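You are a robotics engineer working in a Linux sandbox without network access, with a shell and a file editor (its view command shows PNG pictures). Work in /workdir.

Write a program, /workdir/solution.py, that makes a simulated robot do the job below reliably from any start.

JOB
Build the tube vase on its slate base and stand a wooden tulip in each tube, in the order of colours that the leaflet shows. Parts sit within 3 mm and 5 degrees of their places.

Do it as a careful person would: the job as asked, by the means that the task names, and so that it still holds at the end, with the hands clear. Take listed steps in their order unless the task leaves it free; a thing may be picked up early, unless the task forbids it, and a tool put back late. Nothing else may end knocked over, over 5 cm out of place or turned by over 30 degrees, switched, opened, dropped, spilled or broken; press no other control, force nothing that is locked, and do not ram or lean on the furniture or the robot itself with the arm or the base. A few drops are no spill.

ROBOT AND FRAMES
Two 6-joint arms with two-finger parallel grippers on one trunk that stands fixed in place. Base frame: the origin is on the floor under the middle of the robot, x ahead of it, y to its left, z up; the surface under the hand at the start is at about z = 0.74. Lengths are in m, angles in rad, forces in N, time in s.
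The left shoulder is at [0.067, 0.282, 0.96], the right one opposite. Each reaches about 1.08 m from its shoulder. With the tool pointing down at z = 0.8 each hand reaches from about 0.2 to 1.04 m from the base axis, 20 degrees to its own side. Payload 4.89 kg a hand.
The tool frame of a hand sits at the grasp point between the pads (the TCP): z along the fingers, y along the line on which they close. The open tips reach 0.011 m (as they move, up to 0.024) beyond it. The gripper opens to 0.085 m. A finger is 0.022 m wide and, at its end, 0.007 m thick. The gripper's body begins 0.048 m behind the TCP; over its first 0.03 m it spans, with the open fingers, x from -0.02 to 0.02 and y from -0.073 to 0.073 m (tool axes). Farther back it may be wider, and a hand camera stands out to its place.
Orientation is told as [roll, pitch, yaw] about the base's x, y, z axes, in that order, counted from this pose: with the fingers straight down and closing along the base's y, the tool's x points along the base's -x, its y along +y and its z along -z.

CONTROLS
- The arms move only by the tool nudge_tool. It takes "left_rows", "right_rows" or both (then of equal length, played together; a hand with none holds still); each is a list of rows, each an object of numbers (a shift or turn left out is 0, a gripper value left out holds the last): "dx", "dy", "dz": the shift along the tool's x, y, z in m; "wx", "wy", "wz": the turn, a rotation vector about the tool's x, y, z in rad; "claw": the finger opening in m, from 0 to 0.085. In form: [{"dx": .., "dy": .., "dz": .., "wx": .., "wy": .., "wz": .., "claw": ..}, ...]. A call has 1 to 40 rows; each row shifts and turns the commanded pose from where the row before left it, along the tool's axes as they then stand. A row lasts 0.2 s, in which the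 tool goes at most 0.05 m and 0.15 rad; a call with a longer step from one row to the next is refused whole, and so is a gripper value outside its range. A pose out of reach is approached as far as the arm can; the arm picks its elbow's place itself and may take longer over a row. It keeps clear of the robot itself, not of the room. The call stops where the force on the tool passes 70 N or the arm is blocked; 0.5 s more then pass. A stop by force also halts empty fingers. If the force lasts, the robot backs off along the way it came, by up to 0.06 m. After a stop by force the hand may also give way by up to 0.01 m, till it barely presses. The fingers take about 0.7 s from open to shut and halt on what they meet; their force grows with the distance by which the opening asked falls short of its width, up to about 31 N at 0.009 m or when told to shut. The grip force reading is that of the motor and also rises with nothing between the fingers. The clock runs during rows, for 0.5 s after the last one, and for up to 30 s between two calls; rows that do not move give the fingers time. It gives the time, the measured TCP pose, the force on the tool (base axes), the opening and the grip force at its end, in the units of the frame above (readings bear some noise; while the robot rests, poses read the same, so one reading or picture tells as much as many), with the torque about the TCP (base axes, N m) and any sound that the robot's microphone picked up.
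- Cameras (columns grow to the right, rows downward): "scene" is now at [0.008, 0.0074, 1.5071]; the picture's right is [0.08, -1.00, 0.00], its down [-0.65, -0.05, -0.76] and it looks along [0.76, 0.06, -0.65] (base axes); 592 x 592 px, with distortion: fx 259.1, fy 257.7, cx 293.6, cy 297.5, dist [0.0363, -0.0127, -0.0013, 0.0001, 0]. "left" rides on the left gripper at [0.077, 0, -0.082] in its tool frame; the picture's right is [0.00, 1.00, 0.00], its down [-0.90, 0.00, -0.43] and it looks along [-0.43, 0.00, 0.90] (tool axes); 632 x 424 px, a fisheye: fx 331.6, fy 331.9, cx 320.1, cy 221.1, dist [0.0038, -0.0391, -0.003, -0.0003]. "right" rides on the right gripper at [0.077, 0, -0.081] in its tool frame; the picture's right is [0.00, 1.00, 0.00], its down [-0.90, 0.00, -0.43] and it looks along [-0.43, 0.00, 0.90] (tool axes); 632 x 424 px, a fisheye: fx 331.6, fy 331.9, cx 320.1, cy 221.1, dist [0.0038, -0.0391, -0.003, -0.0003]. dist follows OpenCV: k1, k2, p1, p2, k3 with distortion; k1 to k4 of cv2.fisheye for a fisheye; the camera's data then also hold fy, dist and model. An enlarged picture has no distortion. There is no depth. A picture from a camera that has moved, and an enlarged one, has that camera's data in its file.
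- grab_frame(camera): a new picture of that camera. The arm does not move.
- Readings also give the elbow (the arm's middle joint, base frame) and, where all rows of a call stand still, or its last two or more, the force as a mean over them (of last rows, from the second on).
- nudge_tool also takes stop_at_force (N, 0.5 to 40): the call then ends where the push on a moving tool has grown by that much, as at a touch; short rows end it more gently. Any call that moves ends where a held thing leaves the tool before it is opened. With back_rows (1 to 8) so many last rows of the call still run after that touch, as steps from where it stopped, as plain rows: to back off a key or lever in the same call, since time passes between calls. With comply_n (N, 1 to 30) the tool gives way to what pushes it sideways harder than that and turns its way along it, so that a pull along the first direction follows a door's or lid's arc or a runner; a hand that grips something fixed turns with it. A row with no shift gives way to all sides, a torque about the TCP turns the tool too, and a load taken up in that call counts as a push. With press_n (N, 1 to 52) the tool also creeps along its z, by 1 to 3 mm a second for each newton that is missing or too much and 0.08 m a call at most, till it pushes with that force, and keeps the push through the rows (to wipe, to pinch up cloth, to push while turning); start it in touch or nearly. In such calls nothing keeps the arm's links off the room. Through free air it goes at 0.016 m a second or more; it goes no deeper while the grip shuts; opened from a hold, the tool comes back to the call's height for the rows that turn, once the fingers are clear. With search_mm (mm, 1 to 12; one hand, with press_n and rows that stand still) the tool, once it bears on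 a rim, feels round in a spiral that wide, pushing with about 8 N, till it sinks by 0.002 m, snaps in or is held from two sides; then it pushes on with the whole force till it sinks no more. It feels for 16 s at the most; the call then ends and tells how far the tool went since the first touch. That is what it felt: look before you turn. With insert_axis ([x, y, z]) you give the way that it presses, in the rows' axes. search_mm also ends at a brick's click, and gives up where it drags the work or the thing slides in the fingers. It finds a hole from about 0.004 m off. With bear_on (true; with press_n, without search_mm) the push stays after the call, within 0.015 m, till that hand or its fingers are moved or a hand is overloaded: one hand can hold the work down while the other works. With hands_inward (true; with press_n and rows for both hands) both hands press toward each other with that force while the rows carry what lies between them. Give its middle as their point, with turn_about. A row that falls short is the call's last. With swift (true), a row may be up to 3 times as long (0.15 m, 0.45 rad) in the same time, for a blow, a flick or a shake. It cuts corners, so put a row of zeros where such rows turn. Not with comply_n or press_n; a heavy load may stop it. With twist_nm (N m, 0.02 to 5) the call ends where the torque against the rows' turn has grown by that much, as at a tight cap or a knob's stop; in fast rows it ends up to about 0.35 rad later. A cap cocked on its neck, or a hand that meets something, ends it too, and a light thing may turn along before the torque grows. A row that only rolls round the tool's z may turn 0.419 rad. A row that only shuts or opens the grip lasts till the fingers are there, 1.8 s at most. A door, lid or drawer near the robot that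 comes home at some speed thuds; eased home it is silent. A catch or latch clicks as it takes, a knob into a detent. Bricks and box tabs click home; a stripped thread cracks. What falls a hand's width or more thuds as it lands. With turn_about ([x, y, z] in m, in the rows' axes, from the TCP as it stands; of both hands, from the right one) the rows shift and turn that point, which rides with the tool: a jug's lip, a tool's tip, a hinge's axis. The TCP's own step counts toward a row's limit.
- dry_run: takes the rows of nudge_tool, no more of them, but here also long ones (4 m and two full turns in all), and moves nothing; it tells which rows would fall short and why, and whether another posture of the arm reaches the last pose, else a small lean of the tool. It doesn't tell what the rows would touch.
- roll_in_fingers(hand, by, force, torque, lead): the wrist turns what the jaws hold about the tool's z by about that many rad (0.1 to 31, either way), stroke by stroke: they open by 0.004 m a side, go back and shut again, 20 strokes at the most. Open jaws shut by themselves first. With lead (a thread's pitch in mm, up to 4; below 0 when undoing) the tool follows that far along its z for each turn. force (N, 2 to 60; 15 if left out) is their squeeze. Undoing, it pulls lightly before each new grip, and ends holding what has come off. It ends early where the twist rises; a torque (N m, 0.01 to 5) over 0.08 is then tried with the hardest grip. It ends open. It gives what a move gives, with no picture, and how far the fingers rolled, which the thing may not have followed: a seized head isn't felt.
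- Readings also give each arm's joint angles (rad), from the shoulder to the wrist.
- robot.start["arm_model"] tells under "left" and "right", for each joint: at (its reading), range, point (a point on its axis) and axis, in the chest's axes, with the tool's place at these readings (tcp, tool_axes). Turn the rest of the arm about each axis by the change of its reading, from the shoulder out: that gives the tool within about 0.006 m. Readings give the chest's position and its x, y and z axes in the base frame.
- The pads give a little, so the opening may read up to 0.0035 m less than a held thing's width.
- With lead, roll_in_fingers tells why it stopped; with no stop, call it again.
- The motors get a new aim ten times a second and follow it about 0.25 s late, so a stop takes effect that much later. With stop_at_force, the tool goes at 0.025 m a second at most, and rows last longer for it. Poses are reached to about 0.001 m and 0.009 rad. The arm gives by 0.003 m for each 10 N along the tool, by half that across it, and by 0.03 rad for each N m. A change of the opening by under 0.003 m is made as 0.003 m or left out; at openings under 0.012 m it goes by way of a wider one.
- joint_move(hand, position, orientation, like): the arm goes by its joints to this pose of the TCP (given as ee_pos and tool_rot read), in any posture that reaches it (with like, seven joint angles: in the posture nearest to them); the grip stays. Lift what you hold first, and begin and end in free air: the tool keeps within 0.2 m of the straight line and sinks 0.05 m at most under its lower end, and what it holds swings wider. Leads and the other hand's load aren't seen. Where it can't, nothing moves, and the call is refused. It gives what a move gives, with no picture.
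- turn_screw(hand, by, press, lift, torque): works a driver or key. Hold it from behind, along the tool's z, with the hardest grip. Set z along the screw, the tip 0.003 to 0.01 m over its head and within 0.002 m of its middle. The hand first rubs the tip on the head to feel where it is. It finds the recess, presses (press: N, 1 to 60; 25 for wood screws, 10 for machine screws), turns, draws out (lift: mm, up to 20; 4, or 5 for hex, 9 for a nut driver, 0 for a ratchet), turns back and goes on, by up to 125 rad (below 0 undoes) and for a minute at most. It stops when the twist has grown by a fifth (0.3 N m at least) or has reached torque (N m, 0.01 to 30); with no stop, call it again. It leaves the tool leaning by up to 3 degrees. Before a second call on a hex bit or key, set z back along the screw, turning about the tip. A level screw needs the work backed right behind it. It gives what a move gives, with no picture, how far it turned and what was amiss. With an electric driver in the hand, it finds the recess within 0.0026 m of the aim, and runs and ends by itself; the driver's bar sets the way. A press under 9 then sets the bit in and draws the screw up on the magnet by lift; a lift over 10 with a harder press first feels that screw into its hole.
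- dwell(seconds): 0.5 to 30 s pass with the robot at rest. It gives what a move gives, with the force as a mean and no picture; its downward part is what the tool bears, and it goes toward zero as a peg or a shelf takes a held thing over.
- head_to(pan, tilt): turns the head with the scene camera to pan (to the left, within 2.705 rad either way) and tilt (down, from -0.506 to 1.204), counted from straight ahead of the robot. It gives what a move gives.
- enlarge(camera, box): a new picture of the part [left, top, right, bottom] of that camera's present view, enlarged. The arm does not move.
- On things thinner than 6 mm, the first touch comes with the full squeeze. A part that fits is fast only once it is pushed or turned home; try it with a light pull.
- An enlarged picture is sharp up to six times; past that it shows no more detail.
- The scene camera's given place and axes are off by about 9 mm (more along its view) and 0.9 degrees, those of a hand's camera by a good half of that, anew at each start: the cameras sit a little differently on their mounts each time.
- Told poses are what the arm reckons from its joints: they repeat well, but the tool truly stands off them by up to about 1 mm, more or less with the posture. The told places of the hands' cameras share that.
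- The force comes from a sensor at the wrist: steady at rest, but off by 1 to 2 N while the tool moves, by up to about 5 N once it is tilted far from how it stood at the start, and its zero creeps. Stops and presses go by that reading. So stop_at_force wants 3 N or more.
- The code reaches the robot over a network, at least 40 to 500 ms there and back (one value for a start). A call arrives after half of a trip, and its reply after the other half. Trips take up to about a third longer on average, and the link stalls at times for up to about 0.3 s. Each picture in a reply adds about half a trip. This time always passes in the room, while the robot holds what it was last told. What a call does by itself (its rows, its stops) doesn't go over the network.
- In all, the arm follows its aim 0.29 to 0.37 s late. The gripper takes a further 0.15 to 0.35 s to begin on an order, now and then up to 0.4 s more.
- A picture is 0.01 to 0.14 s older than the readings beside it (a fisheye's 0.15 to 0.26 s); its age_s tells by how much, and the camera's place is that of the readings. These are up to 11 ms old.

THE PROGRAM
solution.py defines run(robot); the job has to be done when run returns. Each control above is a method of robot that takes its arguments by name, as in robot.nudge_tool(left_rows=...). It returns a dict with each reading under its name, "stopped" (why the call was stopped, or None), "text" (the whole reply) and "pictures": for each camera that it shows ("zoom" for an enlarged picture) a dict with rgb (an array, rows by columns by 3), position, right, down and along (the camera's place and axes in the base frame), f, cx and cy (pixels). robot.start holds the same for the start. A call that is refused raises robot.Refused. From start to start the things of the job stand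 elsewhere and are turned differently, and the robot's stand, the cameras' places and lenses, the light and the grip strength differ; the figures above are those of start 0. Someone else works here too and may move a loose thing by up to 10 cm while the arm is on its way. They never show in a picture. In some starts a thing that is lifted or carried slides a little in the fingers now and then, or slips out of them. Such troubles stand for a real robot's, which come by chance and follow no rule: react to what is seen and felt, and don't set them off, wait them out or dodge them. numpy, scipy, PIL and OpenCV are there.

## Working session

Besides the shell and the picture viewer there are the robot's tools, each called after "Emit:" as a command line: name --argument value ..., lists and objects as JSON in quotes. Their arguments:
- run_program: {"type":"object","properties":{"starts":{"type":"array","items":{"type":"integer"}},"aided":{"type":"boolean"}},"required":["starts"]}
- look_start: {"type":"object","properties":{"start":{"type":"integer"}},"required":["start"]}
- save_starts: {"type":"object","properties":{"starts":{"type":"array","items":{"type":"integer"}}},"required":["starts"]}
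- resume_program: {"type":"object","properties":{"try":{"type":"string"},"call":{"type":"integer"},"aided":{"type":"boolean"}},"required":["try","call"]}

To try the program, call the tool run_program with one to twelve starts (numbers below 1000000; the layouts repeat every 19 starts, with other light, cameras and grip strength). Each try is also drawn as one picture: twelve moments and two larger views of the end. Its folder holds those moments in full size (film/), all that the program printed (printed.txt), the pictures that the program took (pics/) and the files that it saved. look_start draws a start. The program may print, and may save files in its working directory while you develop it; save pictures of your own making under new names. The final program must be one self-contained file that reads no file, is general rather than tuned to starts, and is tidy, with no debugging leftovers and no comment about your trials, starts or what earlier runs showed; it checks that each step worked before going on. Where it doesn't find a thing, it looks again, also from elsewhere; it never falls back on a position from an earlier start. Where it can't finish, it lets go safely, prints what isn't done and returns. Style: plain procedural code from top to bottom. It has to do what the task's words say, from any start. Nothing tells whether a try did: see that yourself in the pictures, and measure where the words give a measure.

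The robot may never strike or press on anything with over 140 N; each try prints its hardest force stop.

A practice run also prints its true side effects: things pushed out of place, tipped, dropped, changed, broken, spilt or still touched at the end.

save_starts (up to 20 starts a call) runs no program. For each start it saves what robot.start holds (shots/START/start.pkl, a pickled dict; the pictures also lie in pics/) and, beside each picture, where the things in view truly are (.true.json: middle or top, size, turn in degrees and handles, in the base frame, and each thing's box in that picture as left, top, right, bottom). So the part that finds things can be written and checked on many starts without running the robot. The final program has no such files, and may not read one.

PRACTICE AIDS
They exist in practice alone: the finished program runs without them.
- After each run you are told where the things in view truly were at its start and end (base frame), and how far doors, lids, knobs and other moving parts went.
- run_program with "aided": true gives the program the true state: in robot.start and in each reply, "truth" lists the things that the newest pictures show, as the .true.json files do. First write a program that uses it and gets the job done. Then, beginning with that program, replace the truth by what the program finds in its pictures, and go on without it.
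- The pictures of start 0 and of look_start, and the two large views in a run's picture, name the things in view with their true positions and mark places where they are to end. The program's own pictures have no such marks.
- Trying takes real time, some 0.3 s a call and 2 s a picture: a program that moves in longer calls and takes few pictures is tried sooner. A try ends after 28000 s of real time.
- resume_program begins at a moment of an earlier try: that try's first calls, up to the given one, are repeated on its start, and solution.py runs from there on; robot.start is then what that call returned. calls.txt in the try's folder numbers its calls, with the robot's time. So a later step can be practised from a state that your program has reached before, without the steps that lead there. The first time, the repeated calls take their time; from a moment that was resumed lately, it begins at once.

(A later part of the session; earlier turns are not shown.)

```bash
cd /workdir && cat src/58_stock.py src/60_plan.py
```

```text
# ---------------------------------------------------------------------------------------------
# Taking stock
# ---------------------------------------------------------------------------------------------

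UPRIGHTS = ("first upright", "second upright")
TUBES = tuple(f"tube {number}" for number in range(1, 6))
TULIPS = tuple(f"tulip {number}" for number in range(1, 6))


def set_slate(pose):
    """Notes where the slate is, and with it all that has been built on it."""
    note("slate", "slate", pose)
    for name, place in state["places"].items():
        note(name, kind_of(name), pose @ place)
    built = [(kind_of(name), place) for name, place in state["places"].items() if kind_of(name) not in ("tube", "tulip")]
    built.append(("slate", np.eye(4)))
    SHAPES["vase"] = {
        "edges": np.vstack([np.c_[apply(place, SHAPES[kind]["edges"][:, :3]), SHAPES[kind]["edges"][:, 3:] @ place[:3, :3].T]
                            for kind, place in built]),
        "boxes": np.vstack([SHAPES[kind]["boxes"] + np.r_[place[:3, 3], 0, 0, 0, 0] for kind, place in built])}


def set_backdrop():
    """Keeps the arms out of the space behind the farthest part, where other things stand and overhang."""
    tubes = [corners_of("tube", pose_of(name))[:, 0].max() for name in TUBES if pose_of(name) is not None]
    state["far bound"] = max(state["far bound"], pose_of("slate")[0, 3] + 0.13, *tubes)
    state["backdrop"] = [(shift(state["far bound"] + room + 0.2, -0.3, state["table"] + height), np.array([0.2, 0.8, half]), 0)
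                         for room, height, half in ((0.028, 0.12, 0.12), (0.0, 0.285, 0.045))]


def level_frame(pose, height):
    """A level frame at this height along a part's z, with its x along the part if that lies."""
    lies = abs(pose[2, 2]) < 0.5
    return shift(*apply(pose, (0, 0, height))) @ turn(z=np.arctan2(pose[1, 2], pose[0, 2]) if lies else yaw_of(pose))


def spot(cameras, name, reach):
    """Looks at a thing from where these cameras are. True if it is within `reach` of where it was thought to be."""
    kind, guess = "vase" if name == "slate" else kind_of(name), pose_of(name)
    cover = all_but(name, *state["places"]) if kind == "vase" else all_but(name)
    pictures = close_ups(kind, guess, cameras, reach + 0.005)
    pivot = level_frame(guess, 0.1 if kind == "tulip" else 0.0)
    turning = 0.0 if kind == "tube" and guess[2, 2] > 0.7 else 1.0
    pose = search(pictures, kind, guess, pivot, (reach, reach, 0, 0, 0, turning * 4 * reach), 0.001, cover)
    pose, _, _ = refine(pictures, kind, pose, pivot, np.array([0.005, 0.005, 0.0001, 0.0002, 0.0002, 0.05 * turning]), cover)
    log('spot', name, twist_of(inverse(pivot) @ pose @ inverse(guess) @ pivot) * 1000, truth_error(kind, pose))
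    if not (is_there(pictures, kind, pose, cover) or kind == "vase" and is_there(pictures, name, pose, all_but(name))):
        return False
    if kind == "vase":
        set_slate(pose)
    else:
        note(name, kind, pose)
    return True


def find_again(name):
    """Seeks a thing whose place is not known, with the hands high enough to pass over it."""
    kind = "vase" if name == "slate" else kind_of(name)
    state["keep over"] = 0.28 if kind == "vase" else 0.16
    pose = seek(kind, state["last seen"][name])
    state["keep over"] = 0.0
    if pose is None:
        raise Impasse(f"the {name} cannot be found")
    if kind == "vase":
        set_slate(shift(*pose[:2, 3], state["table"]) @ turn(z=(yaw_of(pose) + np.pi / 2) % np.pi - np.pi / 2))
    else:
        note(name, kind, pose)
    if kind == "tulip":
        state["colours"][name] = flower_colour(close_ups(kind, pose, ("scene", "left")), pose)


def find_lost():
    for name in state["things"]:
        if pose_of(name) is None:
            find_again(name)


def check_vase():
    """Looks whether the vase still stands where it did, and finds it again if not."""
    if pose_of("slate") is not None and not spot(CAMERAS, "slate", 0.004):
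        lose("slate", "slate", pose_of("slate"))
        for name in state["places"]:
            note(name, kind_of(name), None)
    if pose_of("slate") is None:
        find_again("slate")


def take_stock():
    """Looks whether each loose thing still is where it was, and finds those again that are not."""
    for name in ("wide rail", "narrow rail", *UPRIGHTS, *TUBES, *TULIPS):
        if name not in state["places"] and pose_of(name) is not None and not spot(CAMERAS, name, 0.004):
            lose(name, kind_of(name), pose_of(name))
    find_lost()
    set_backdrop()


def calibrate_cameras():
    """Gives True if the pictures of each hand's camera agree with each other once it is calibrated."""
    slate, block = pose_of("slate")[:3, 3], pose_of("block")[:3, 3]
    pictures = [photograph("scene", patch(slate - (0.1, 0, 0), 0.2, 0.2, 0.03)),
                photograph("scene", patch((slate + block) / 2, 0.2, 0.33, 0.03))]
    for hand in HANDS:
        pictures += calibration_views(hand)
        park(hand)
        pictures.append(photograph(hand, np.vstack([corners_of(name, pose_of(name), 0.02) for name in FLAT])))
    for rough in (True, False, False):
        sightings = [sighting for picture in pictures for sighting in sightings_in(picture, rough)]
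        agreed = calibrate(sightings)
    log('calibration', len(agreed), agreed.sum(), state["table"], [twist_of(state["correction"][h]) for h in HANDS])
    cameras = [sighting[0]["camera"] for good, sighting in zip(agreed, sightings) if good]
    return all(cameras.count(hand) >= 6 for hand in HANDS)


def survey_uprights():
    for name, (x, y) in zip(UPRIGHTS, BLOCK_SLOTS):
        guess = pose_of("block") @ shift(x, y, BLOCK_HEIGHT)
        lose(name, "upright", guess)
        note(name, "upright", find_upright(close_ups("upright", guess, ("scene", "right")), name, guess, 0.006))


def survey_tubes():
    """Finds the tubes from the lookouts, and any that are missing with the right hand at other places."""
    middle, poses = pose_of("block")[:3, 3] + (0.02, 0.1, 0), []
    region = patch(middle, 0.28, 0.3, TUBE_LENGTH)
    for heading in (None, 0.0, 1.2, -0.6):
        if heading is not None:
            view("right", middle, 0.5, heading, 0.8, heading)
        poses += find_tubes([photograph(camera, region) for camera in CAMERAS], middle, 0.38, 5 - len(poses), poses)
        if len(poses) == 5:
            break
    park("right")
    for name, pose in itertools.zip_longest(TUBES, poses):
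        lose(name, "tube", shift(*middle))
        note(name, "tube", pose)


def survey_tulips():
    """Finds the tulips and the rest on which they lie, if need be with the left hand right over them."""
    middle = pose_of("slate")[:3, 3] + (-0.08, 0.32, 0.029)
    for distance in (None, 0.4):
        if distance is not None:
            view("left", middle, distance)
        pictures = [photograph(camera, patch(middle, 0.21, 0.21, 0.02)) for camera in ("scene", "left")]
        poses = find_tulips(pictures, middle, 0.27, middle[2])[:5]
        if len(poses) == 5:
            break
    park("left")
    if len(poses) < 3:
        raise Impasse("the tulips cannot be found")
    middle = np.mean([middle_of("tulip", pose) for pose in poses], axis=0)
    heading = np.median([np.arctan2(pose[1, 2], pose[0, 2]) for pose in poses])
    note("rest", "rest", shift(*middle[:2], state["table"]) @ turn(z=heading))
    state["left bound"] = max(state["left bound"], middle[1] + 0.26)
    for name, pose in itertools.zip_longest(TULIPS, poses):
        lose(name, "tulip", poses[0])
        if pose is not None:
            note(name, "tulip", pose)
            state["colours"][name] = flower_colour(pictures, pose)


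def read_leaflet():
    """Finds the leaflet and reads the order of the colours, by the scene camera and else by a hand's."""
    foot = pose_of("slate")[:3, 3] + (0.13, 0.2, 0)
    for camera in CAMERAS:
        if camera != "scene":
            view(camera, foot + (0.06, 0, 0.12), 0.5, lean=0.9)
        leaflet = find_leaflet(photograph(camera, patch(foot + (0.06, 0, 0), 0.1, 0.3, 0.28)), foot)
        state["wanted"] = None if leaflet is None else read_strip(camera, leaflet)
        if camera != "scene":
            park(camera)
        if state["wanted"] is not None:
            return note("leaflet", "leaflet", leaflet)
    raise Impasse("the order of the colours cannot be read from the leaflet")


def survey():
    for hand in HANDS:
        park(hand)
    turn_head(0.0, 0.65)
    for _ in range(3):
        state["things"].clear()
        find_flat_parts()
        if calibrate_cameras():
            break
    else:
        raise Impasse("the cameras' pictures do not agree with each other")
    set_slate(pose_of("slate"))
    state["near bound"] = min(corners_of(name, pose_of(name))[:, 0].min() for name in FLAT)
    read_leaflet()
    survey_uprights()
    survey_tubes()
    survey_tulips()
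    find_lost()
    set_backdrop()
    state["keep over"] = 0.0


# ---------------------------------------------------------------------------------------------
# Choosing the hand and the grip
# ---------------------------------------------------------------------------------------------

CLEAR = 0.03        # the fingers come down on a part, and leave it, straight over this height
CARRY = 0.045       # how far over its place a part is lifted, and how far over its opening it arrives

# For each kind of part: the room beside it for the open fingers, how far over its opening it is lined up,
# the push that seats it, in how many turns about its z it is the same, and the heights over its seat at
# which it enters an opening.
ROOM = {"upright": 0.009, "wide rail": 0.007, "narrow rail": 0.007, "tube": 0.008, "tulip": 0.009}
HOVER = {"upright": 0.008, "wide rail": 0.008, "narrow rail": 0.008, "tube": 0.008, "tulip": 0.018}
PUSH = {"upright": 14, "wide rail": 14, "narrow rail": 14, "tube": 8, "tulip": 4}
TURNS = {"upright": 2, "wide rail": 2, "narrow rail": 2, "tube": 24, "tulip": 24}
ENTRIES = {"upright": (TENON,), "wide rail": (UPRIGHT_TOP - LOWER_STEP, UPPER_STEP - LOWER_STEP),
           "narrow rail": (UPRIGHT_TOP - UPPER_STEP,), "tulip": (TUBE_LENGTH - TUBE_FLOOR,),
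           "tube": tuple(step + SOCKET_DEPTH for step in (UPPER_STEP + RAIL_HEIGHT, LOWER_STEP + RAIL_HEIGHT, 0.0))}


def width_of(kind, held_at):
    """How wide a part is between the fingers."""
    if kind == "upright":
        return 0.012 if abs(held_at[1, 1]) > 0.7 else 0.038
    return {"wide rail": 0.056, "narrow rail": 0.042, "tube": 2 * TUBE_RADIUS, "tulip": 2 * STEM_RADIUS}[kind]


def opening_for(kind, held_at, leaving=False):
    """How far the fingers open round a part; they leave a tulip widely, because it then leans on the rim of its tube."""
    return 0.045 if leaving and kind == "tulip" else width_of(kind, held_at) + 2 * ROOM[kind]


def grip(kind, lean, low, depth, along=0.0, spin=0.0):
    """The tool's pose in a part's frame: the pads reach down to `low`, and `depth` past the part's middle."""
    tips = turn(z=spin) @ shift(along, 0, low + depth * np.cos(lean) + 0.011 * abs(np.sin(lean))) @ turn(y=-lean) @ DOWN
    return tips @ shift(z=depth - finger_reach(width_of(kind, tips)))


def tip_grip(kind, lean, low):
    """A grip by the very tips, for a part that lies on the table."""
    past = {"upright": 0.004, "tube": 0.0095, "tulip": 0.006}[kind]
    return grip(kind, lean, low, (past - 0.011 * abs(np.cos(lean))) / abs(np.sin(lean)), spin=np.pi / 2 * (kind == "upright"))


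def grips_of(kind, fallen):
    """The grips by which a kind of part can be brought to its seat, each with a price."""
    if fallen:
        low, best = {"upright": (0.06, 1.0), "tube": (TUBE_LENGTH - 0.021, 0.9), "tulip": (LEAF_FOOT - 0.025, 1.35)}[kind]
        return [(tip_grip(kind, side * lean, low), 0.5 * abs(lean - best) + 0.2 * (side < 0))
                for lean in (0.9, 1.05, 1.2, 1.35, 1.5) for side in (1, -1)]
    if kind == "upright":
        return [(grip(kind, lean, low, 0.014), 0.3 * abs(lean - 0.5) + price)
                for lean in (-0.3, 0.0, 0.25, 0.5, 0.7, 0.9, 1.1) for low, price in ((0.064, 0.0), (0.078, 0.15))]
    if kind == "tube":
        return [(grip(kind, lean, TUBE_LENGTH - 0.021, 0.009), 0.5 * abs(lean - 0.7)) for lean in (0.0, 0.3, 0.5, 0.7, 0.9, 1.1)]
    if kind == "tulip":
        return [(grip(kind, lean, LEAF_FOOT - 0.025, 0.009), 0.5 * abs(lean - 1.3)) for lean in (1.05, 1.2, 1.35, 1.5)]
    return [(grip(kind, lean, 0.002, 0.005, along, np.pi / 2), abs(lean - 0.1) + 12 * abs(along))
            for lean in (-0.4, -0.2, 0.0, 0.2, 0.4, 0.6) for along in (0.0, -0.024, 0.024, -0.05, 0.05)]


def has_fallen(name):
    pose = pose_of(name)
    if kind_of(name) == "tulip":
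        return apply(pose, (0, 0, 0.13))[2] < state["table"] + 0.024
    return kind_of(name) in SLENDER and pose[2, 2] < 0.7


def raised(pose, height):
    return shift(z=height) @ pose


def last_height(kind, held_at):
    """How far over its seat a part is let go, because lower down the fingers would meet the rim of its opening."""
    if kind not in ("tube", "tulip"):
        return 0.0
    tips = apply(held_at, [(x, 0, finger_reach(width_of(kind, held_at))) for x in (-0.011, 0.011)])
    return max(0.0, ENTRIES[kind][0] + 0.0025 - tips[:, 2].min())


def way_out(hand, tool, opening, boxes, rise):
    """The cost and the end of the best way for empty fingers from a grip: up by `rise`, then up or back."""
    balls, best = gripper_balls(opening), (np.inf, None)
    if crowding(hand, [tool], balls, boxes) < np.inf:
        for share in (0.0, 0.5, 1.0) if rise else (1.0,):
            end = shift(*0.08 * unit(np.array([0, 0, 1 - share]) - share * tool[:3, 2])) @ raised(tool, rise)
            cost = crowding(hand, way_through([tool, raised(tool, rise), end], 0.025), balls, boxes) + 0.1 * abs(share - 0.5)
            best = min(best, (cost, end), key=lambda way: way[0])
    return best


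def awkwardness(hand, tool):
    """A small price for a wrist that is turned away from the way the arm comes."""
    outward = tool[:2, 3] - state["shoulder"][hand][:2]
    return 0.08 * (lean_and_spin(tool)[1] - np.arctan2(outward[1], outward[0])) ** 2


def best_pick(hand, name, held_at, boxes):
    """The cost, the grip in the part's frame and the stand-off pose for taking a part by one of its like grips.
    A grip that has been tried before costs more."""
    kind, options = kind_of(name), [(np.inf, None, None)]
    for step in range(TURNS[kind]):
        turned = turn(z=2 * np.pi * step / TURNS[kind]) @ held_at
        tool = pose_of(name) @ turned
        if tool[2, 2] < -0.3:
            cost, stand_off = way_out(hand, tool, opening_for(kind, held_at), boxes, CLEAR)
            cost += sum(apart(tool, tried) < 0.012 and angle_between(tool, tried) < 0.2 for tried in state["tried"])
            options.append((cost + awkwardness(hand, tool) + 5 * tool[2, 1] ** 2, turned, stand_off))
    return min(options, key=lambda option: option[0])


def best_place(hand, kind, held_at, seat, boxes):
    """The cost, the turn of the part about its z and the way out, for setting it on its seat by this grip."""
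    options = [(np.inf, None, None)]
    for step in range(TURNS[kind]):
        spin = turn(z=2 * np.pi * step / TURNS[kind])
        tool = seat @ spin @ held_at
        last = raised(tool, last_height(kind, held_at))
        way = way_through([last, raised(tool, ENTRIES[kind][0] + CARRY)], 0.025)
        cost = crowding(hand, way, gripper_balls(width_of(kind, held_at)), boxes)
        if cost < np.inf:
            leaving, stand_off = way_out(hand, last, opening_for(kind, held_at, leaving=True), boxes, 0.0 if kind == "tulip" else CLEAR)
            options.append((cost + leaving / 2 + awkwardness(hand, tool), spin, stand_off))
    return min(options, key=lambda option: option[0])


def best_plan(names, seat):
    """The part of these, the hand, the grip and the stand-off pose that bring it to its seat with the most room."""
    best, least, kind = None, np.inf, kind_of(names[0])
    for fallen in {has_fallen(name) for name in names}:
        for hand, (held_at, price) in itertools.product(HANDS, grips_of(kind, fallen)):
            if price < least:
                price += best_place(hand, kind, held_at, seat, obstacles(names if len(names) == 1 else ()))[0]
            for name in names:
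                if price < least and has_fallen(name) == fallen:
                    cost, turned, stand_off = best_pick(hand, name, held_at, obstacles([name]))
                    if price + cost < least:
                        best, least = (name, hand, turned, stand_off), price + cost
    log('plan', least, best and best[:2], best and lean_and_spin(pose_of(best[0]) @ best[2]))
    return best




def best_rescue(names):
    """A plan for merely getting hold of one of these parts, where none can go straight to its seat."""
    kind, options = kind_of(names[0]), [(np.inf, None)]
    lows = {"upright": (0.042, 0.066), "tube": (0.005, 0.03, 0.06, 0.09, 0.115), "tulip": (0.04, 0.08, 0.12)}.get(kind, ())
    for name, hand, low, slant, side in itertools.product(names, HANDS, lows, np.arange(-0.9, 1.0, 0.3), (1, -1)):
        cost, turned, stand_off = best_pick(hand, name, tip_grip(kind, side * (np.pi / 2 + slant), low), obstacles([name]))
        options.append((cost + 0.3 * abs(slant) + 3 * abs(low - np.mean(lows)), (name, hand, turned, stand_off)))
    log('rescue', min(option[0] for option in options))
    return min(options, key=lambda option: option[0])[1]


def free_spots():
    """Places on the table where the kit lay, before the block and the slate, and on top of these two."""
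    tops = [apply(pose_of(name), (0, 0, SHAPES[name]["height"])) for name in ("block", "slate")]
    return tops + [np.array([state["near bound"] + ahead, y, state["table"]]) for ahead in (0.03, 0.08, 0.13)
                   for y in np.arange(tops[0][1] - 0.05, tops[1][1] + 0.11, 0.05)]


def propped(pose, angle):
    """A lying tulip's pose with its head lifted by this angle, or its foot if the angle is below zero."""
    end = shift(*apply(pose, (0, 0, HEAD_MIDDLE if angle < 0 else 0.0)))
    return end @ turn(*angle * unit(np.cross(pose[:3, 2], (0, 0, 1)))) @ inverse(end) @ pose


def best_spot(hand, rest, angle, boxes):
    """The cost, the part's pose, the tool's and the stand-off pose for resting the held part like this on free ground."""
    name, hold = state["held"][hand]
    kind, load, best = kind_of(name), part_balls(kind_of(name)), (np.inf, None, None, None)
    spins = [rest @ turn(z=2 * np.pi * step / TURNS[kind]) for step in range(TURNS[kind])]
    rest = min(spins, key=lambda pose: round((propped(pose, angle) @ inverse(hold))[2, 2], 3))
    for part in [shift(*place) @ rest for place in free_spots()]:
        tool = propped(part, angle) @ inverse(hold)
        if tool[2, 2] < -0.3 and corners_of(kind, part)[:, 0].min() > state["near bound"] - 0.005:
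            cost = awkwardness(hand, tool) + 0.5 * (part[2, 2] < 0.7)
            cost += crowding(hand, [raised(tool, 0.008)], np.c_[apply(hold, load[:, :3]), load[:, 3]], boxes, room=0.03)
            if cost < best[0]:
                leaving, stand_off = way_out(hand, tool, finger_gap(hand) + 2 * ROOM[kind], boxes, CLEAR)
                best = min(best, (cost + leaving, part, tool, stand_off), key=lambda option: option[0])
    return best


def ways_to_rest(hand):
    """The part's pose, the tool's and the stand-off pose for putting the held part down, the best first.
    A tulip that has swung in the fingers may be let go as soon as one of its ends is down."""
    (name, hold), boxes, options = state["held"][hand], obstacles(), []
    kind, (origin, taken_at) = kind_of(name), state["taken from"][name]
    for angle in (0.0, -0.15, 0.15, -0.3, 0.3, -0.6, 0.6) if kind == "tulip" else (0.0,):
        tool = propped(origin, angle) @ inverse(hold)
        cost, stand_off = way_out(hand, tool, finger_gap(hand) + 2 * ROOM[kind], boxes, CLEAR)
        found = [(cost - 3, origin, tool, stand_off)] + [best_spot(hand, rest, angle, boxes) for rest in rests_of(kind, 30)]
        options += [(cost + 3 * abs(angle), *way) for cost, *way in found if cost < np.inf]
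    options.sort(key=lambda option: option[0])
    log('rests', [round(option[0], 1) for option in options[:12]])
    return [option[1:] for option in options[:12]] + [(origin, taken_at, raised(taken_at, 0.08))]
```

```bash
cd /workdir && cat src/70_handle.py src/80_run.py dev/log.py dev/rec.py
```

```text
# ---------------------------------------------------------------------------------------------
# Taking a part and fitting it
# ---------------------------------------------------------------------------------------------

def seat_of(place):
    return pose_of("slate") @ place


def check_grip(hand, name, width):
    if not width - 0.0045 < finger_gap(hand) < width + 0.0035:
        raise Trouble(f"the fingers are {1000 * finger_gap(hand):.0f} mm apart, and the {name} is {1000 * width:.0f} mm across")


def lift_clear(hand):
    """Goes up till the fingers and their load are free of everything, and inward where the reach asks for it."""
    start, balls, boxes = state["aim"][hand], carried_balls(hand), obstacles()
    inward = unit(state["shoulder"][hand][:2] - start[:2, 3])
    for pull, height in itertools.product((0.0, 0.02, 0.06), np.arange(CARRY, 0.2, 0.015)):
        goal = shift(*pull * inward, height) @ start
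        if crowding(hand, [goal], balls, boxes) < np.inf:
            return move(hand, [goal], pace=0.4)


def pick(name, hand, held_at, stand_off):
    kind, opening = kind_of(name), opening_for(kind_of(name), held_at)
    state["tried"].append(pose_of(name) @ held_at)
    park(OTHER[hand])
    travel(hand, stand_off, opening)
    for reach in (0.012, 0.004):
        if not spot([hand], name, reach):
            raise Trouble(f"the {name} is no longer where it was")
        tool = pose_of(name) @ held_at
        settle(hand, raised(tool, CLEAR))
    if not feel(hand, [raised(tool, height) for height in (0.025, 0.02, 0.015, 0.011, 0.008, 0.005, 0.003, 0.0015, 0.0)], 6):
        log('stopped', (tool_pose(hand) - tool)[:3, 3])
        if apart(tool_pose(hand), tool) > 0.003:
            raise Trouble(f"the fingers met something on their way down to the {name}")
    set_fingers(hand, 0.0)
    log('gap', finger_gap(hand), state["readings"][hand + "_grip_force"], state["readings"][hand + "_wrist_force"])
    try:
        check_grip(hand, name, width_of(kind, held_at))
    except Trouble:
        set_fingers(hand, opening)
        raise
    slip = twist_of(inverse(tool_pose(hand)) @ tool)
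    state["held"][hand] = (name, step_of(slip * (1, 0, 1, 0, 1, 0)) @ inverse(held_at))
    state["taken from"][name] = (pose_of(name), tool)
    note(name, kind, None)
    lift_clear(hand)
    measure_hold(hand)


def held_pose(hand):
    return tool_pose(hand) @ state["held"][hand][1]


def cover_of_vase(hand):
    kind = kind_of(state["held"][hand][0])
    return all_but("slate", *state["places"]) + ([] if kind == "tube" else placed_boxes(kind, held_pose(hand)))


def watch(hand, later):
    """Brings the free hand's camera to see the held part from the side, where its sliding shows best."""
    free, kind, part = OTHER[hand], kind_of(state["held"][hand][0]), held_pose(hand)
    points = apply(part, part_balls(kind)[:, :3])
    points = np.vstack([points, np.tile(raised(part, -0.04)[:3, 3], (len(points) // 2, 1))])
    target, cover, options = points.mean(axis=0), covering_boxes(free, [hand]) + all_but("slate", *state["places"]), []
    for heading, lean, spin in itertools.product(np.arange(-2.1, 2.2, 0.3), (0.15, 0.4, 0.7, 1.0), (0.0, 1.0)):
        for distance, aside in itertools.product((0.26, 0.33, 0.43), (0.0, -0.35, 0.35)):
            pose = looking(free, target, distance, leaning(heading, lean, spin * heading), aside)
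            eye = (pose @ state["mount"][free])[:3, 3]
            slant = 1 - abs(unit(target - eye) @ tool_pose(hand)[:3, 1])
            options.append((3 * slant + 2 * distance + 0.2 * abs(aside) + 0.5 * apart(pose, tool_pose(free)), eye, pose))
    boxes, balls, best, least = obstacles(arm=hand, later=later), gripper_balls(0.085), None, np.inf
    for cost, eye, pose in sorted(options, key=lambda option: option[0]):
        if cost < least:
            cost += crowding(free, [pose], balls, boxes, room=0.04)
        if cost < least:
            cost += 4 * hidden(eye, points, cover).mean()
        if cost < least and route(free, pose, 0.085) is not None:
            best, least = pose, cost
    log('watch', least, best is not None and best[:3, 3], best is not None and lean_and_spin(best))
    if best is not None and apart(best, state["aim"][free]) > 0.03:
        travel(free, best, 0.085)


def measure_vase(hand, seat, camera):
    """Looks where the vase stands, just before this hand adds to it."""
    guess, kind, cover = pose_of("slate"), kind_of(state["held"][hand][0]), cover_of_vase(hand)
    pictures = close_ups("vase", guess, [camera])
    if kind in ("upright", "tube"):
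        pictures.append(photograph(camera, patch(seat[:3, 3], 0.055, 0.06, ENTRIES[kind][0])))
    pivot = shift(*seat[:2, 3], guess[2, 3]) @ turn(z=yaw_of(guess))
    pose = search(pictures, "vase", guess, pivot, (0.006, 0.006, 0, 0, 0, 0.02), 0.001, cover)
    pose, _, _ = refine(pictures, "vase", pose, pivot, np.array([0.005, 0.005, 0.0001, 0.0002, 0.0002, 0.02]), cover)
    log('vase', twist_of(inverse(pivot) @ pose @ inverse(guess) @ pivot) * 1000, truth_error("slate", pose))
    if not is_there(pictures, "vase", pose, cover):
        raise Trouble("the vase no longer stands as it did")
    set_slate(pose)


def side_view(hand, seat):
    """The free hand's picture of the held part and its seat, set straight by the vase that it shows."""
    kind, slate = kind_of(state["held"][hand][0]), pose_of("slate")
    picture = photograph(OTHER[hand], np.vstack([corners_of(kind, held_pose(hand), 0.025), patch(seat[:3, 3], 0.05, 0.06, -0.02)]))
    pose, share, _ = refine([picture], "vase", slate, seat, np.array([0.001, 0.001, 0.001, 0.0002, 0.0002, 0.001]), cover_of_vase(hand))
    log('  side', (pose @ inverse(slate) @ seat - seat)[:3, 3] * 1000, share)
    if share > 0.35:
        picture["told"] = slate @ inverse(pose) @ picture["told"]
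    return picture


def find_hold(hand):
    """Seeks a part that has swung or slid far in the fingers, and notes how it lies there if it is found."""
    name, hold = state["held"][hand]
    kind, tool = kind_of(name), tool_pose(hand)
    pivot = tool @ pinch_of(hand) @ turn(y=np.arctan2(*hold[[0, 2], long_axis(kind)]))
    pictures = [unexplained(photograph(camera, around(pivot[:3, 3], 0.18))) for camera in CAMERAS]
    body, fits = np.array([ball for ball in gripper_balls(finger_gap(hand)) if ball[2] < -0.05]), [(-1.0, tool @ hold)]
    for swung in [pivot @ turn(y=swing) for swing in np.arange(-1.8, 1.9, 0.3)]:
        guess = swung @ inverse(pivot) @ tool @ hold
        score, pose = fit_freely(pictures, kind, search(pictures, kind, guess, swung, (0.012, 0, 0.11, 0, 0.16, 0), 0.003, all_but()))
        inside = apply(inverse(tool) @ pose, part_balls(kind)[:, None, :3])
        if (np.linalg.norm(inside - body[:, :3], axis=2) > 0.7 * body[:, 3]).all():
            fits.append((score, pose))
    score, pose = max(fits, key=lambda fit: fit[0])
    log('far hold', twist_of(inverse(pivot) @ pose @ inverse(tool @ hold) @ pivot) * 1000, [round(fit[0], 2) for fit in fits], truth_error(kind, pose))
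    if is_there(pictures, kind, pose, all_but()):
        state["held"][hand] = (name, inverse(tool) @ pose)


def measure_hold(hand, seat=None):
    """Looks at how the part now lies in the fingers, in which it may have slid and turned."""
    name, hold = state["held"][hand]
    kind, tool, cover = kind_of(name), tool_pose(hand), all_but(name)
    guess = tool @ hold
    check_grip(hand, name, width_of(kind, inverse(hold)))
    pictures = close_ups(kind, guess, CAMERAS if seat is None else [hand], 0.025) + ([] if seat is None else [side_view(hand, seat)])
    pivot = shift(*(tool @ pinch_of(hand))[:3, 3]) @ turn(z=yaw_of(tool @ turn(z=np.pi / 2)) - np.pi / 2)
    fits = []
    for ranges, favour in (((0.002, 0, 0.002, 0, 0.02, 0), 1.15), ((0.01, 0, 0.006 if "rail" in kind else 0.028, 0, 0.3, 0), 1.0)):
        pose = search(pictures, kind, guess, pivot, ranges, 0.001, cover)
        pose, _, _ = refine(pictures, kind, pose, pivot, np.array([0.002, 0.001, 0.002, 0.003, 0.02, 0.003]), cover)
        fits.append((favour * sum(likeness(picture, kind, pose, pose[None], 0.0007, cover)[0] for picture in pictures), pose))
    _, pose = max(fits, key=lambda fit: fit[0])
    log('hold', name, twist_of(inverse(pivot) @ pose @ inverse(guess) @ pivot) * 1000, [fit[0] for fit in fits], truth_error(kind, guess), truth_error(kind, pose))
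    if not is_there(pictures, kind, pose, cover):
        find_hold(hand)
        raise Trouble(f"the {name} does not lie in the fingers as it should")
    state["held"][hand] = (name, inverse(tool) @ pose)


def misfit(hand, seat):
    """How far the held part is beside its seat, how far it has yet to go down, and by what angle it leans."""
    kind, pose = kind_of(state["held"][hand][0]), inverse(seat) @ held_pose(hand)
    return np.hypot(*pose[:2, 3]), pose[2, 3] - last_height(kind, inverse(state["held"][hand][1])), np.arccos(min(1.0, pose[2, 2]))


def lower(hand, seat):
    """Lowers the held part till it bears on something, slowly where it enters an opening."""
    kind, start = kind_of(state["held"][hand][0]), state["aim"][hand]
    top = height = (start @ state["held"][hand][1])[2, 3] - seat[2, 3]
    last, poses = last_height(kind, inverse(state["held"][hand][1])), []
    while height > (last if last > 0.002 else -0.004):
        near = min(abs(height - 0.001 - entry) for entry in (*ENTRIES[kind], last))
        height -= np.clip(near - 0.003, 0.001, 0.005)
        poses.append(raised(start, height - top))
    feel(hand, poses, PUSH[kind])
    log('lowered', (tool_pose(hand)[:2, 3] - start[:2, 3]) * 1000, np.array(misfit(hand, seat)) * 1000, state["readings"][hand + "_wrist_force"], bool(state["readings"]["stopped"]))


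def feel_round(hand, kind):
    """Feels for the opening in a small spiral while the part bears on its rim."""
    before = tool_pose(hand)
    play(hand, [], rest=5, press_n=PUSH[kind], search_mm=3.0, insert_axis=[float(v) for v in -before[2, :3]])
    state["aim"][hand] = tool_pose(hand)
    log('searched', (tool_pose(hand) - before)[:3, 3] * 1000, state["readings"][hand + "_wrist_force"])


def over_seat(hand, place, spin, height):
    """The tool's pose that puts the held part at this height over its opening."""
    name, hold = state["held"][hand]
    return raised(seat_of(place) @ spin @ inverse(hold), ENTRIES[kind_of(name)][0] + height)


def stand_up(hand, goal):
    """Turns a lying part upright, as high as the goal but well back from the vase, and looks how it is held then."""
    start = state["aim"][hand]
    inward = unit(state["shoulder"][hand][:2] - start[:2, 3])
    for pull, share in itertools.product((0.1, 0.05, 0.0), (1.0, 0.7)):
        via = shift(*share * (start - goal)[:2, 3] + pull * inward) @ goal
        if crowding(hand, [via], carried_balls(hand), obstacles(arm=OTHER[hand])) < 1 and route(hand, via):
            travel(hand, via)
            return measure_hold(hand)


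def line_up(hand, place):
    """Brings the held part just over its opening. Gives the way out for the hand, from where it lets go."""
    name = state["held"][hand][0]
    kind = kind_of(name)
    for _ in range(3):
        hold = state["held"][hand][1]
        cost, spin, stand_off = best_place(hand, kind, inverse(hold), seat_of(place), obstacles())
        if spin is None:
            raise Trouble(f"the {name} cannot be brought to its place as it is held")
        last = raised(seat_of(place) @ spin @ inverse(hold), last_height(kind, inverse(hold)))
        log('place', cost, lean_and_spin(last))
        if held_pose(hand)[2, 2] < 0.7:
            stand_up(hand, over_seat(hand, place, spin, CARRY))
        if "rail" in kind:
            travel(hand, shift(*-0.09 * pose_of("slate")[:3, 0]) @ over_seat(hand, place, spin, CARRY))
            measure_vase(hand, seat_of(place), hand)
        travel(hand, over_seat(hand, place, spin, CARRY))
        watch(hand, [last, stand_off])
        measure_hold(hand, seat_of(place))
        if np.linalg.norm(twist_of(inverse(hold) @ state["held"][hand][1])[3:]) < 0.08:
            break
        park(OTHER[hand])
    move(hand, [over_seat(hand, place, spin, HOVER[kind])], pace=0.4)
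    if "rail" not in kind:
        measure_vase(hand, seat_of(place), OTHER[hand] if kind == "tulip" else hand)
    measure_hold(hand, seat_of(place))
    settle(hand, over_seat(hand, place, spin, HOVER[kind] / 2))
    return inverse(last) @ stand_off


def insert(hand, seat):
    """Lowers the part that is lined up. Gives True once the cameras show it on its seat."""
    kind = kind_of(state["held"][hand][0])
    for attempt in range(3):
        lower(hand, seat)
        measure_hold(hand, seat)
        beside, left, lean = misfit(hand, seat)
        log('misfit', beside * 1000, left * 1000, lean)
        if max(beside, -left) > (0.007 if kind == "tulip" else 0.003) or lean > 0.045:
            return False
        if left < (0.005 if kind == "tulip" else 0.002):
            return True
        if attempt < 2 and kind != "tulip":
            feel_round(hand, kind)
    return False


def is_seated(name, place):
    """Looks whether a part that has been let go sits on its seat. A tulip may lean, and shows only above its tube."""
    kind, seat, cover = kind_of(name), seat_of(place), all_but(name)
    pictures = close_ups(kind, seat, CAMERAS, 0.03 if kind == "tulip" else 0.015)
    pivot, beside, lean, tolerance = seat @ shift(*middle_of(kind, np.eye(4))), 0.002, 0.015, 0.001
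    if kind == "tulip":
        cover.append((seat @ shift(z=TUBE_LENGTH / 2), np.array([0.02, 0.02, TUBE_LENGTH / 2]), 0))
        pivot, beside, lean, tolerance = seat @ shift(z=TUBE_LENGTH), 0.008, 0.11, 0.0014
    pose = search(pictures, kind, seat, pivot, (beside, beside, 0.007, lean, lean, 0), tolerance, cover)
    pose, _, _ = refine(pictures, kind, pose, pivot, np.array([0.001, 0.001, 0.003, 0.01, 0.01, 0.005]), cover)
    off = inverse(seat) @ pose
    log('seated', name, off[:3, 3] * 1000, np.degrees(np.arccos(min(1, off[2, 2]))), truth_error(kind, pose))
    return abs(off[2, 3]) < (0.008 if kind == "tulip" else 0.004) and is_there(pictures, kind, pose, cover)


def set_seated(name, place):
    state["places"][name] = place
    set_slate(pose_of("slate"))


def fit(hand, place):
    name = state["held"][hand][0]
    kind = kind_of(name)
    for _ in range(3):
        way_back = line_up(hand, place)
        if insert(hand, seat_of(place)):
            break
        lift_clear(hand)
    else:
        raise Trouble(f"the {name} does not go down to its seat")
    set_fingers(hand, opening_for(kind, inverse(state["held"][hand][1]), leaving=True))
    state["held"][hand] = None
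    set_seated(name, place)
    tool = state["aim"][hand]
    move(hand, [raised(tool, 0.0 if kind == "tulip" else CLEAR), tool @ way_back], pace=0.5)
    if not is_seated(name, place):
        raise Trouble(f"the {name} has not stayed on its seat")


# ---------------------------------------------------------------------------------------------
# The steps, and going on after one went wrong
# ---------------------------------------------------------------------------------------------

# The leaflet's steps: what they are called, the kind of part, and its place in the slate's frame.
ORDINALS = ("first", "second", "third", "fourth", "fifth")
STEPS = ([(f"the {side} upright", "upright", shift(0, SIDE[side] * SLOT, SLATE_HEIGHT)) for side in HANDS]
         + [("the wide rail", "wide rail", shift(z=SLATE_HEIGHT + LOWER_STEP)),
            ("the narrow rail", "narrow rail", shift(z=SLATE_HEIGHT + UPPER_STEP))]
         + [(f"the {ordinal} tube from the left", "tube", shift(0, y, SLATE_HEIGHT - SOCKET_DEPTH))
            for ordinal, y in zip(ORDINALS, HOLES)]
         + [(f"the {ordinal} tulip from the right", "tulip", shift(0, y, SLATE_HEIGHT - SOCKET_DEPTH + TUBE_FLOOR))
            for ordinal, y in zip(ORDINALS, HOLES[::-1])])


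def open_steps():
    return [step for step in STEPS if not any(np.allclose(step[2], place) for place in state["places"].values())]


def parts_for(kind, place):
    """The loose parts that may go to a place. The tulips are shared out by how their colours match the leaflet's."""
    names = [name for name in state["things"] if kind_of(name) == kind and name not in state["places"]]
    if kind != "tulip":
        return names
    tubes = [other[1, 3] for _, other_kind, other in open_steps() if other_kind == kind]
    dots = [state["wanted"][np.abs(HOLES - y).argmin()] for y in tubes]
    unlike = [[np.sum((hue_of(dot) - hue_of(state["colours"][name])) ** 2) for name in names] for dot in dots]
    return [names[linear_sum_assignment(unlike)[1][tubes.index(place[1, 3])]]]


def put_down(hand):
    """Puts the held part where it came from or on free ground, so that it can be taken again; at worst, straight down."""
    name, start = state["held"][hand][0], state["aim"][hand]
    kind, drop = kind_of(name), corners_of(kind_of(name), held_pose(hand))[:, 2].min() - state["table"]
    seat = seat_of(next(place for _, other, place in open_steps() if other == kind))
    ways = [(2, raised(held_pose(hand), -drop), raised(start, -drop), start, drop)]
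    for rest, tool, stand_off in ways_to_rest(hand):
        height = next((height for height in (CARRY, 0.08, 0.12, 0.18) if route(hand, raised(tool, height))), None)
        if height is not None:
            note(name, kind, rest)
            ways.append((best_plan([name], seat) is None, rest, tool, stand_off, height))
            note(name, kind, None)
        if ways[-1][0] == 0:
            break
    worth, rest, tool, stand_off, height = min(ways, key=lambda way: way[0])
    log('put down', name, worth, middle_of(kind, rest), rest[:3, 2], lean_and_spin(tool), height)
    if worth < 2:
        travel(hand, raised(tool, height))
    feel(hand, [raised(tool, level) for level in (*np.arange(height, 0.007, -0.004), *np.arange(0.006, -0.003, -0.001))], 7)
    log('put', (tool_pose(hand) - tool)[:3, 3] * 1000, state["readings"][hand + "_wrist_force"])
    set_fingers(hand, finger_gap(hand) + 2 * ROOM[kind])
    state["held"][hand] = None
    note(name, kind, rest)
    move(hand, [raised(state["aim"][hand], CLEAR), stand_off], pace=0.4)


def clear_hands():
    """Lets things come to rest, notes what has left the fingers, puts down what has not, and parks both hands."""
    state["readings"] = state["robot"].dwell(seconds=1.5)
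    for hand in HANDS:
        state["aim"][hand] = tool_pose(hand)
        if state["held"][hand]:
            set_fingers(hand, 0.0)
        if state["held"][hand] and finger_gap(hand) < 0.003:
            name = state["held"][hand][0]
            lose(name, kind_of(name), held_pose(hand))
            state["held"][hand] = None
        if finger_gap(hand) < 0.08:
            lift_clear(hand)
    for hand in sorted(HANDS, key=lambda hand: state["held"][hand] is not None):
        if state["held"][hand]:
            put_down(hand)
        park(hand)


def check_seats():
    """Looks at the seats that were filled last, down to a part that is there, and at the next for parts that slid in."""
    borne = None
    for name, place in reversed(list(state["places"].items())):
        if borne in (None, kind_of(name)):
            if is_seated(name, place):
                borne = kind_of(name)
            else:
                del state["places"][name]
                lose(name, kind_of(name), seat_of(place))
    set_slate(pose_of("slate"))
    for _, kind, place in open_steps():
        for name in [name for name in parts_for(kind, place) if pose_of(name) is None or apart(pose_of(name), seat_of(place)) < 0.02][:1]:
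            if is_seated(name, place):
                set_seated(name, place)


def add_part(kind, place):
    """Brings a part to its place, or first to where it can be taken better."""
    names = parts_for(kind, place)
    plan = best_plan(names, seat_of(place))
    if plan is not None:
        pick(*plan)
        return fit(plan[1], place)
    plan = best_rescue(names)
    if plan is None:
        raise Trouble(f"no hand can take a {kind} where it lies")
    name, hand = plan[:2]
    pick(*plan)
    put_down(hand)
    park(hand)
    lose(name, kind, pose_of(name))
    find_lost()


def build():
    """Does the steps in their order. After trouble, and at the end, it looks how things stand."""
    unsure = False
    for _ in range(len(STEPS) + 16):
        try:
            if unsure or not open_steps():
                clear_hands()
                check_vase()
                check_seats()
                take_stock()
                unsure = False
                if not open_steps():
                    return
            snapshot()  # dev
            add_part(*open_steps()[0][1:])
        except Trouble as trouble:
            log('TROUBLE', str(trouble))
            print(f"Trouble: {trouble}.")
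            unsure = True
    clear_hands()


def run(robot):
    try:
        if not resumed(robot):  # dev
            begin(robot)
            survey()
        set_slate(pose_of("slate"))  # dev
        build()
    except (Trouble, Impasse, robot.Refused) as trouble:
        print(f"Stopped: {trouble}.")
    undone = [title for title, _, _ in open_steps()]
    print("Not done: " + ", ".join(undone) + "." if undone else "The vase is built and the tulips stand in the leaflet's order.")


def _fmt(v):
    if isinstance(v, str): return v
    if isinstance(v, (bool, np.bool_)) or v is None: return str(v)
    try:
        a = np.asarray(v, float)
    except Exception:
        return '(' + ' '.join(_fmt(x) for x in v) + ')' if isinstance(v, (tuple, list)) else str(v)
    if a.ndim == 0: return '%.4g' % a
    return '[' + ' '.join(_fmt(x) for x in np.round(a, 4)) + ']'
def log(*items):
    LOG.append('#%s ' % state.get('call', 0) + ' '.join(_fmt(v) for v in items))
    if ECHO: print(LOG[-1])
LOG = []; ECHO = False

_TN = {'slate': ('slate base', 0.012), 'upright': ('oak upright', 0.0505), 'wide rail': ('wide rail', 0.006), 'narrow rail': ('narrow rail', 0.006), 'tube': ('glass tube', 0.069), 'tulip': ('wooden tulip', 0.1245), 'vase': ('slate base', 0.012), 'block': ('none', 0)}
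def truth_error(kind, pose):
    n, h = _TN[kind]; c = apply(pose, (0, 0, h))
    ts = [t for t in state.get('truth') or [] if t['name'] == n]
    if not ts: return 'T?'
    t = min(ts, key=lambda t: np.linalg.norm(c - t['centre']))
    e = (c - t['centre']) * 1000
    return 'E(%.1f %.1f %.1f tilt %s)' % (*e, t['tilt'])

SNAP = None
def snapshot():
    import pickle
    keep = {k: v for k, v in state.items() if k not in ('robot', 'truth', 'readings')}
    keep['lens'] = {c: {**p, 'rgb': p['rgb'].shape} for c, p in state['lens'].items()}
    if not ECHO: pickle.dump(keep, open('snap_%d.pkl' % state.get('call', 0), 'wb'))
    log('snapshot')
def resumed(robot):
    if SNAP is None: return False
    import pickle, base64
    state.clear(); state.update(pickle.loads(base64.b64decode(SNAP)))
    state['lens'] = {c: {**p, 'rgb': np.zeros(p['rgb'], np.uint8)} for c, p in state['lens'].items()}
    state.setdefault('tried', []); state.setdefault('near bound', 0.55)
    state['robot'] = robot; state['readings'] = robot.dwell(seconds=0.5)
    return True


# ---- development recorder ----
import pickle, time, traceback
_inner_run = run
class _Recorder:
    def __init__(self, robot):
        self._r = robot; self.start = robot.start; self.Refused = robot.Refused
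        self.log = [('start', None, self._slim(robot.start))]
    def _slim(self, r):
        r = dict(r)
        r['pictures'] = {k: {a: (cv2.imencode('.png', b, [16, 1])[1] if a == 'rgb' else b) for a, b in v.items()} for k, v in r.get('pictures', {}).items()}
        return r
    def __getattr__(self, name):
        def call(**kw):
            r = getattr(self._r, name)(**kw)
            self.log.append((name, kw, self._slim(r)))
            n = len(self.log) - 1
            if n > 1500: raise RuntimeError('too many calls')
            if r.get('truth'): state['truth'] = r['truth']
            extra = [l for l in r['text'].split('\n') if name in ('nudge_tool', 'dwell') and not l.startswith(('time_s', 'left_', 'right_', 'chest', 'head pan', 'stops so', 'left joints', 'right joints'))]
            extra = [l.replace('the force on the tool changed by as much as was asked; the commanded pose now lies on the row\'s line, as far along as the tool got', 'force') for l in extra]
            if extra: LOG.append('   #%d t=%.0f ' % (n, r.get('time_s', 0)) + ' | '.join(extra)[:400])
            state['call'] = n
            return r
        return call
def run(robot):
    rec = _Recorder(robot)
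    try:
        _inner_run(rec)
    except Exception:
        LOG.append(traceback.format_exc()); print('CRASH', traceback.format_exc().strip().split('\n')[-1])
    open('log.txt', 'w').write('\n'.join(LOG) + '\n')
    pickle.dump({k: state.get(k) for k in ('correction', 'things', 'table', 'mount', 'places', 'held', 'backdrop', 'left bound', 'keep over', 'colours', 'wanted')}, open('state.pkl', 'wb'))
    pickle.dump(rec.log, open('rec.pkl', 'wb'))
```

```bash
cd /workdir && echo == 101; sed -n 345,375p runs/022_start101/log.txt | cut -c1-330; echo == 102; sed -n 268,284p runs/022_start102/log.txt | cut -c1-330; sed -n 365,380p runs/022_start102/log.txt | cut -c1-330
```

```text
== 101
#542 snapshot
#542 plan 0.6292 (tulip 1 left) ([0.0103 0.3711 0] -0.02788)
#545 spot tulip 1 [-0.8755 0.5058 0.002 -0 -0 4.471] E(-0.9 0.1 -2.5 tilt 90)
#545    there tulip 0.09153 [0.13 0.16 0.21 1] [38 74 66 67]
#550 spot tulip 1 [0.0685 -0.2292 0.0005 0 0 5.282] E(-0.8 -0.0 -2.5 tilt 90)
#550    there tulip 0.09324 [0.15 0.16 0.2 1] [38 74 34 67]
#556 gap 0.008 44 [0.1 1.4 0.1]
#560 hold tulip 1 [2.843 -0.7348 -0.7602 -0.0424 -17.91 1.782] [1.001 0.8996] E(-1.3 1.1 -2.8 tilt 90) E(1.5 0.3 -3.7 tilt 90)
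#560    there tulip 0.1336 [0.12 0.2 0.26 0.95] [103 109 66 119]
#560 place 0.4673 ([-0.5722 -1.038 0] -0.5063)
#564 hold tulip 1 [-8.768 -0.3878 18.43 0.5398 163.9 -0.0181] [-0.1636 -0.0897] E(-21.4 10.5 -14.6 tilt 92) E(-30.5 15.0 3.7 tilt 92)
#564    there tulip -0.3566 [0.02 0.01 0.09 0.06] [58 99 66 97]
#567 far hold [33.49 0.1874 6.358 6.951 1588 -7.443] [-1 -0.02 0.02 0.04 0.03 0.02 -0.03 0.36] E(-0.4 -0.8 -1.5 tilt 92)
#567    there tulip 0.1725 [0.16 0.24 0.41 0.66] [37 62 115 95]
#567 TROUBLE the tulip 1 does not lie in the fingers as it should
#570 rests [-2.1 -1.2 1.7 2.1 2.4 2.9 3.1 3.1 3.1 3.2 3.3 3.7]
#570 plan 1.131 (tulip 1 left) ([-0.2428 0.3798 0] -0.06744)
#570 put down tulip 1 False [0.7452 0.225 0.7675] [0.9998 -0.0181 -0.0004] ([-0.0084 -0.9019 0] -0.01236) 0.045
#572 put [-0.7325 -0.0551 -0.8087] [0.3 -2.4 1.9]
#578 spot slate [-1.359 -0.9983 0.0791 -0.0284 0.0318 -0.7243] E(-0.9 -0.5 -0.7 tilt 0)
#578    there vase 0.1755 [0.3 0.26 0.29 0] [966 1990 1218 0]
#581 seated tulip 5 [-5.325 -2.1 1.204] 5.317 E(-0.3 0.3 -0.5 tilt 4)
#581    there tulip 0.1537 [0 0.22 0.23 0.83] [0 90 198 66]
#584 seated tulip 4 [0.7403 -5.197 1.246] 4.438 E(2.0 -0.6 -0.4 tilt 4)
#584    there tulip 0.111 [0 0.21 0.15 0.95] [0 90 153 66]
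#587 seated tulip 3 [4.208 -3.568 0.3566] 3.447 E(2.0 0.2 -1.1 tilt 4)
#587    there tulip 0.1257 [0 0.22 0.17 0.96] [0 60 132 44]
#590 spot tulip 1 [-4.94 -0.2253 -0.0379 -0.0001 0.0188 4.628] E(2.2 -0.1 -1.5 tilt 90)
#590    there tulip 0.1051 [0.09 0.18 0.22 0.97] [114 180 186 170]
#593 spot tulip 2 [0.0247 -0.623 -0.0037 -0 -0.0022 1.985] E(-0.1 -0.6 -2.4 tilt 90)
#593    there tulip 0.1016 [0.14 0.17 0.22 0.98] [114 182 120 172]
== 102
#423 spot tulip 4 [-0.228 0.2023 0.0016 0 0.0001 14.97] E(0.7 1.7 -1.6 tilt 90)
#423    there tulip 0.1309 [0.09 0.2 0.24 1] [38 74 66 67]
#428 spot tulip 4 [-1.335 -0.7642 0.0026 0 0.0003 -6.649] E(-0.5 0.6 -1.6 tilt 90)
#428    there tulip 0.1349 [0.18 0.2 0.18 1] [16 74 48 63]
#434 gap 0.0076 29.6 [-0.4 0.1 -0.9]
#438 hold tulip 4 [1.005 -0.3385 -0.2499 0.0388 21.98 1.418] [1.132 0.9598] E(0.1 1.1 -1.6 tilt 91) E(1.1 0.8 -1.6 tilt 91)
#438    there tulip 0.1289 [0.22 0.2 -0.08 0.99] [86 75 10 115]
#438 place 0.5488 ([-0.2663 -1.346 0] -0.1968)
#442 hold tulip 4 [-10 0.9529 28.36 0.7115 226.1 -0.2219] [0.0062 0.1657] E(0.5 -0.5 0.3 tilt 35) E(-11.1 2.8 28.5 tilt 35)
#442    there tulip -0.006777 [0.07 0.07 0.11 0.41] [55 83 66 100]
#445 far hold [6.611 0.5129 -1.159 6.542 588.2 -2.002] [-1 0.07 0.07 0.07 0.1 0.1 0.09 0.08 0.15 0.34 0.16 0.09 0.07 0.06] E(2.0 -0.2 -0.2 tilt 35)
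#445    there tulip 0.1986 [0.22 0.27 0.33 0.95] [67 84 103 112]
#445 TROUBLE the tulip 4 does not lie in the fingers as it should
#448 rests [-3 -2.6 -2.6 -2.1 -2.1 -1.2 -1 1.2 1.3 1.4 1.4 1.5]
#448 plan 1.113 (tulip 4 left) ([0.2361 0.2455 0] 0.1205)
#448 put down tulip 4 False [0.7815 0.4136 0.7684] [0.9958 0.0911 0.0003] ([0.0376 -0.3884 0] 0.09658) 0.045
#450 put [1.482 -1.054 -0.724] [-0.9 1.6 1.6]
#571 spot tulip 5 [-0.4831 0.2171 0.0065 0 -0.0006 6.712] E(1.0 1.2 -1.3 tilt 90)
#571    there tulip 0.07662 [0.12 0.15 0.31 1] [38 63 34 67]
#576 spot tulip 5 [-0.6303 -0.3942 0.0063 -0 -0.0002 -7.344] E(0.5 0.5 -1.3 tilt 90)
#576    there tulip 0.05904 [0.15 0.17 0.1 1] [38 74 20 67]
#582 gap 0.008 29.4 [-0.5 0.3 -0.2]
#586 hold tulip 5 [1.033 -0.8923 1.086 0.022 5.002 2.878] [0.9891 0.8601] E(0.4 0.9 -1.4 tilt 90) E(1.5 0.1 -0.3 tilt 90)
#586    there tulip 0.01648 [0.22 0.09 0.08 0.96] [94 89 4 124]
#586 place 0.5092 ([-0.5339 -1.087 0] -0.4582)
#590 hold tulip 5 [9.657 -0.0589 -7.333 -0.0308 217.1 0.0061] [0.0311 0.1582] E(-3.4 2.4 1.1 tilt 65) E(3.5 -1.1 -6.1 tilt 65)
#590    there tulip -0.01108 [0.02 0.14 0.03 0.44] [48 110 67 114]
#593 far hold [15.44 0.7236 -6.079 7.986 1123 -5.124] [-1 0.1 0.11 0.08 0.04 0.03 0.04 0.03 0.11 0.18 0.35 0.06] E(3.5 -0.1 0.1 tilt 65)
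#593    there tulip 0.1577 [0.17 0.23 0.38 0.91] [55 99 134 116]
#593 TROUBLE the tulip 5 does not lie in the fingers as it should
#596 rests [-3 -2.6 -2.6 -2.1 -2.1 -1.2 1.4 1.4 1.5 1.5 1.5 1.6]
#596 plan 1.702 (tulip 5 left) ([0.2538 0.0943 0] 0.1007)
#596 put down tulip 5 False [0.7775 0.4635 0.7687] [0.9958 0.0911 0.0008] ([0.2837 -0.7494 0] -0.006799) 0.045
```

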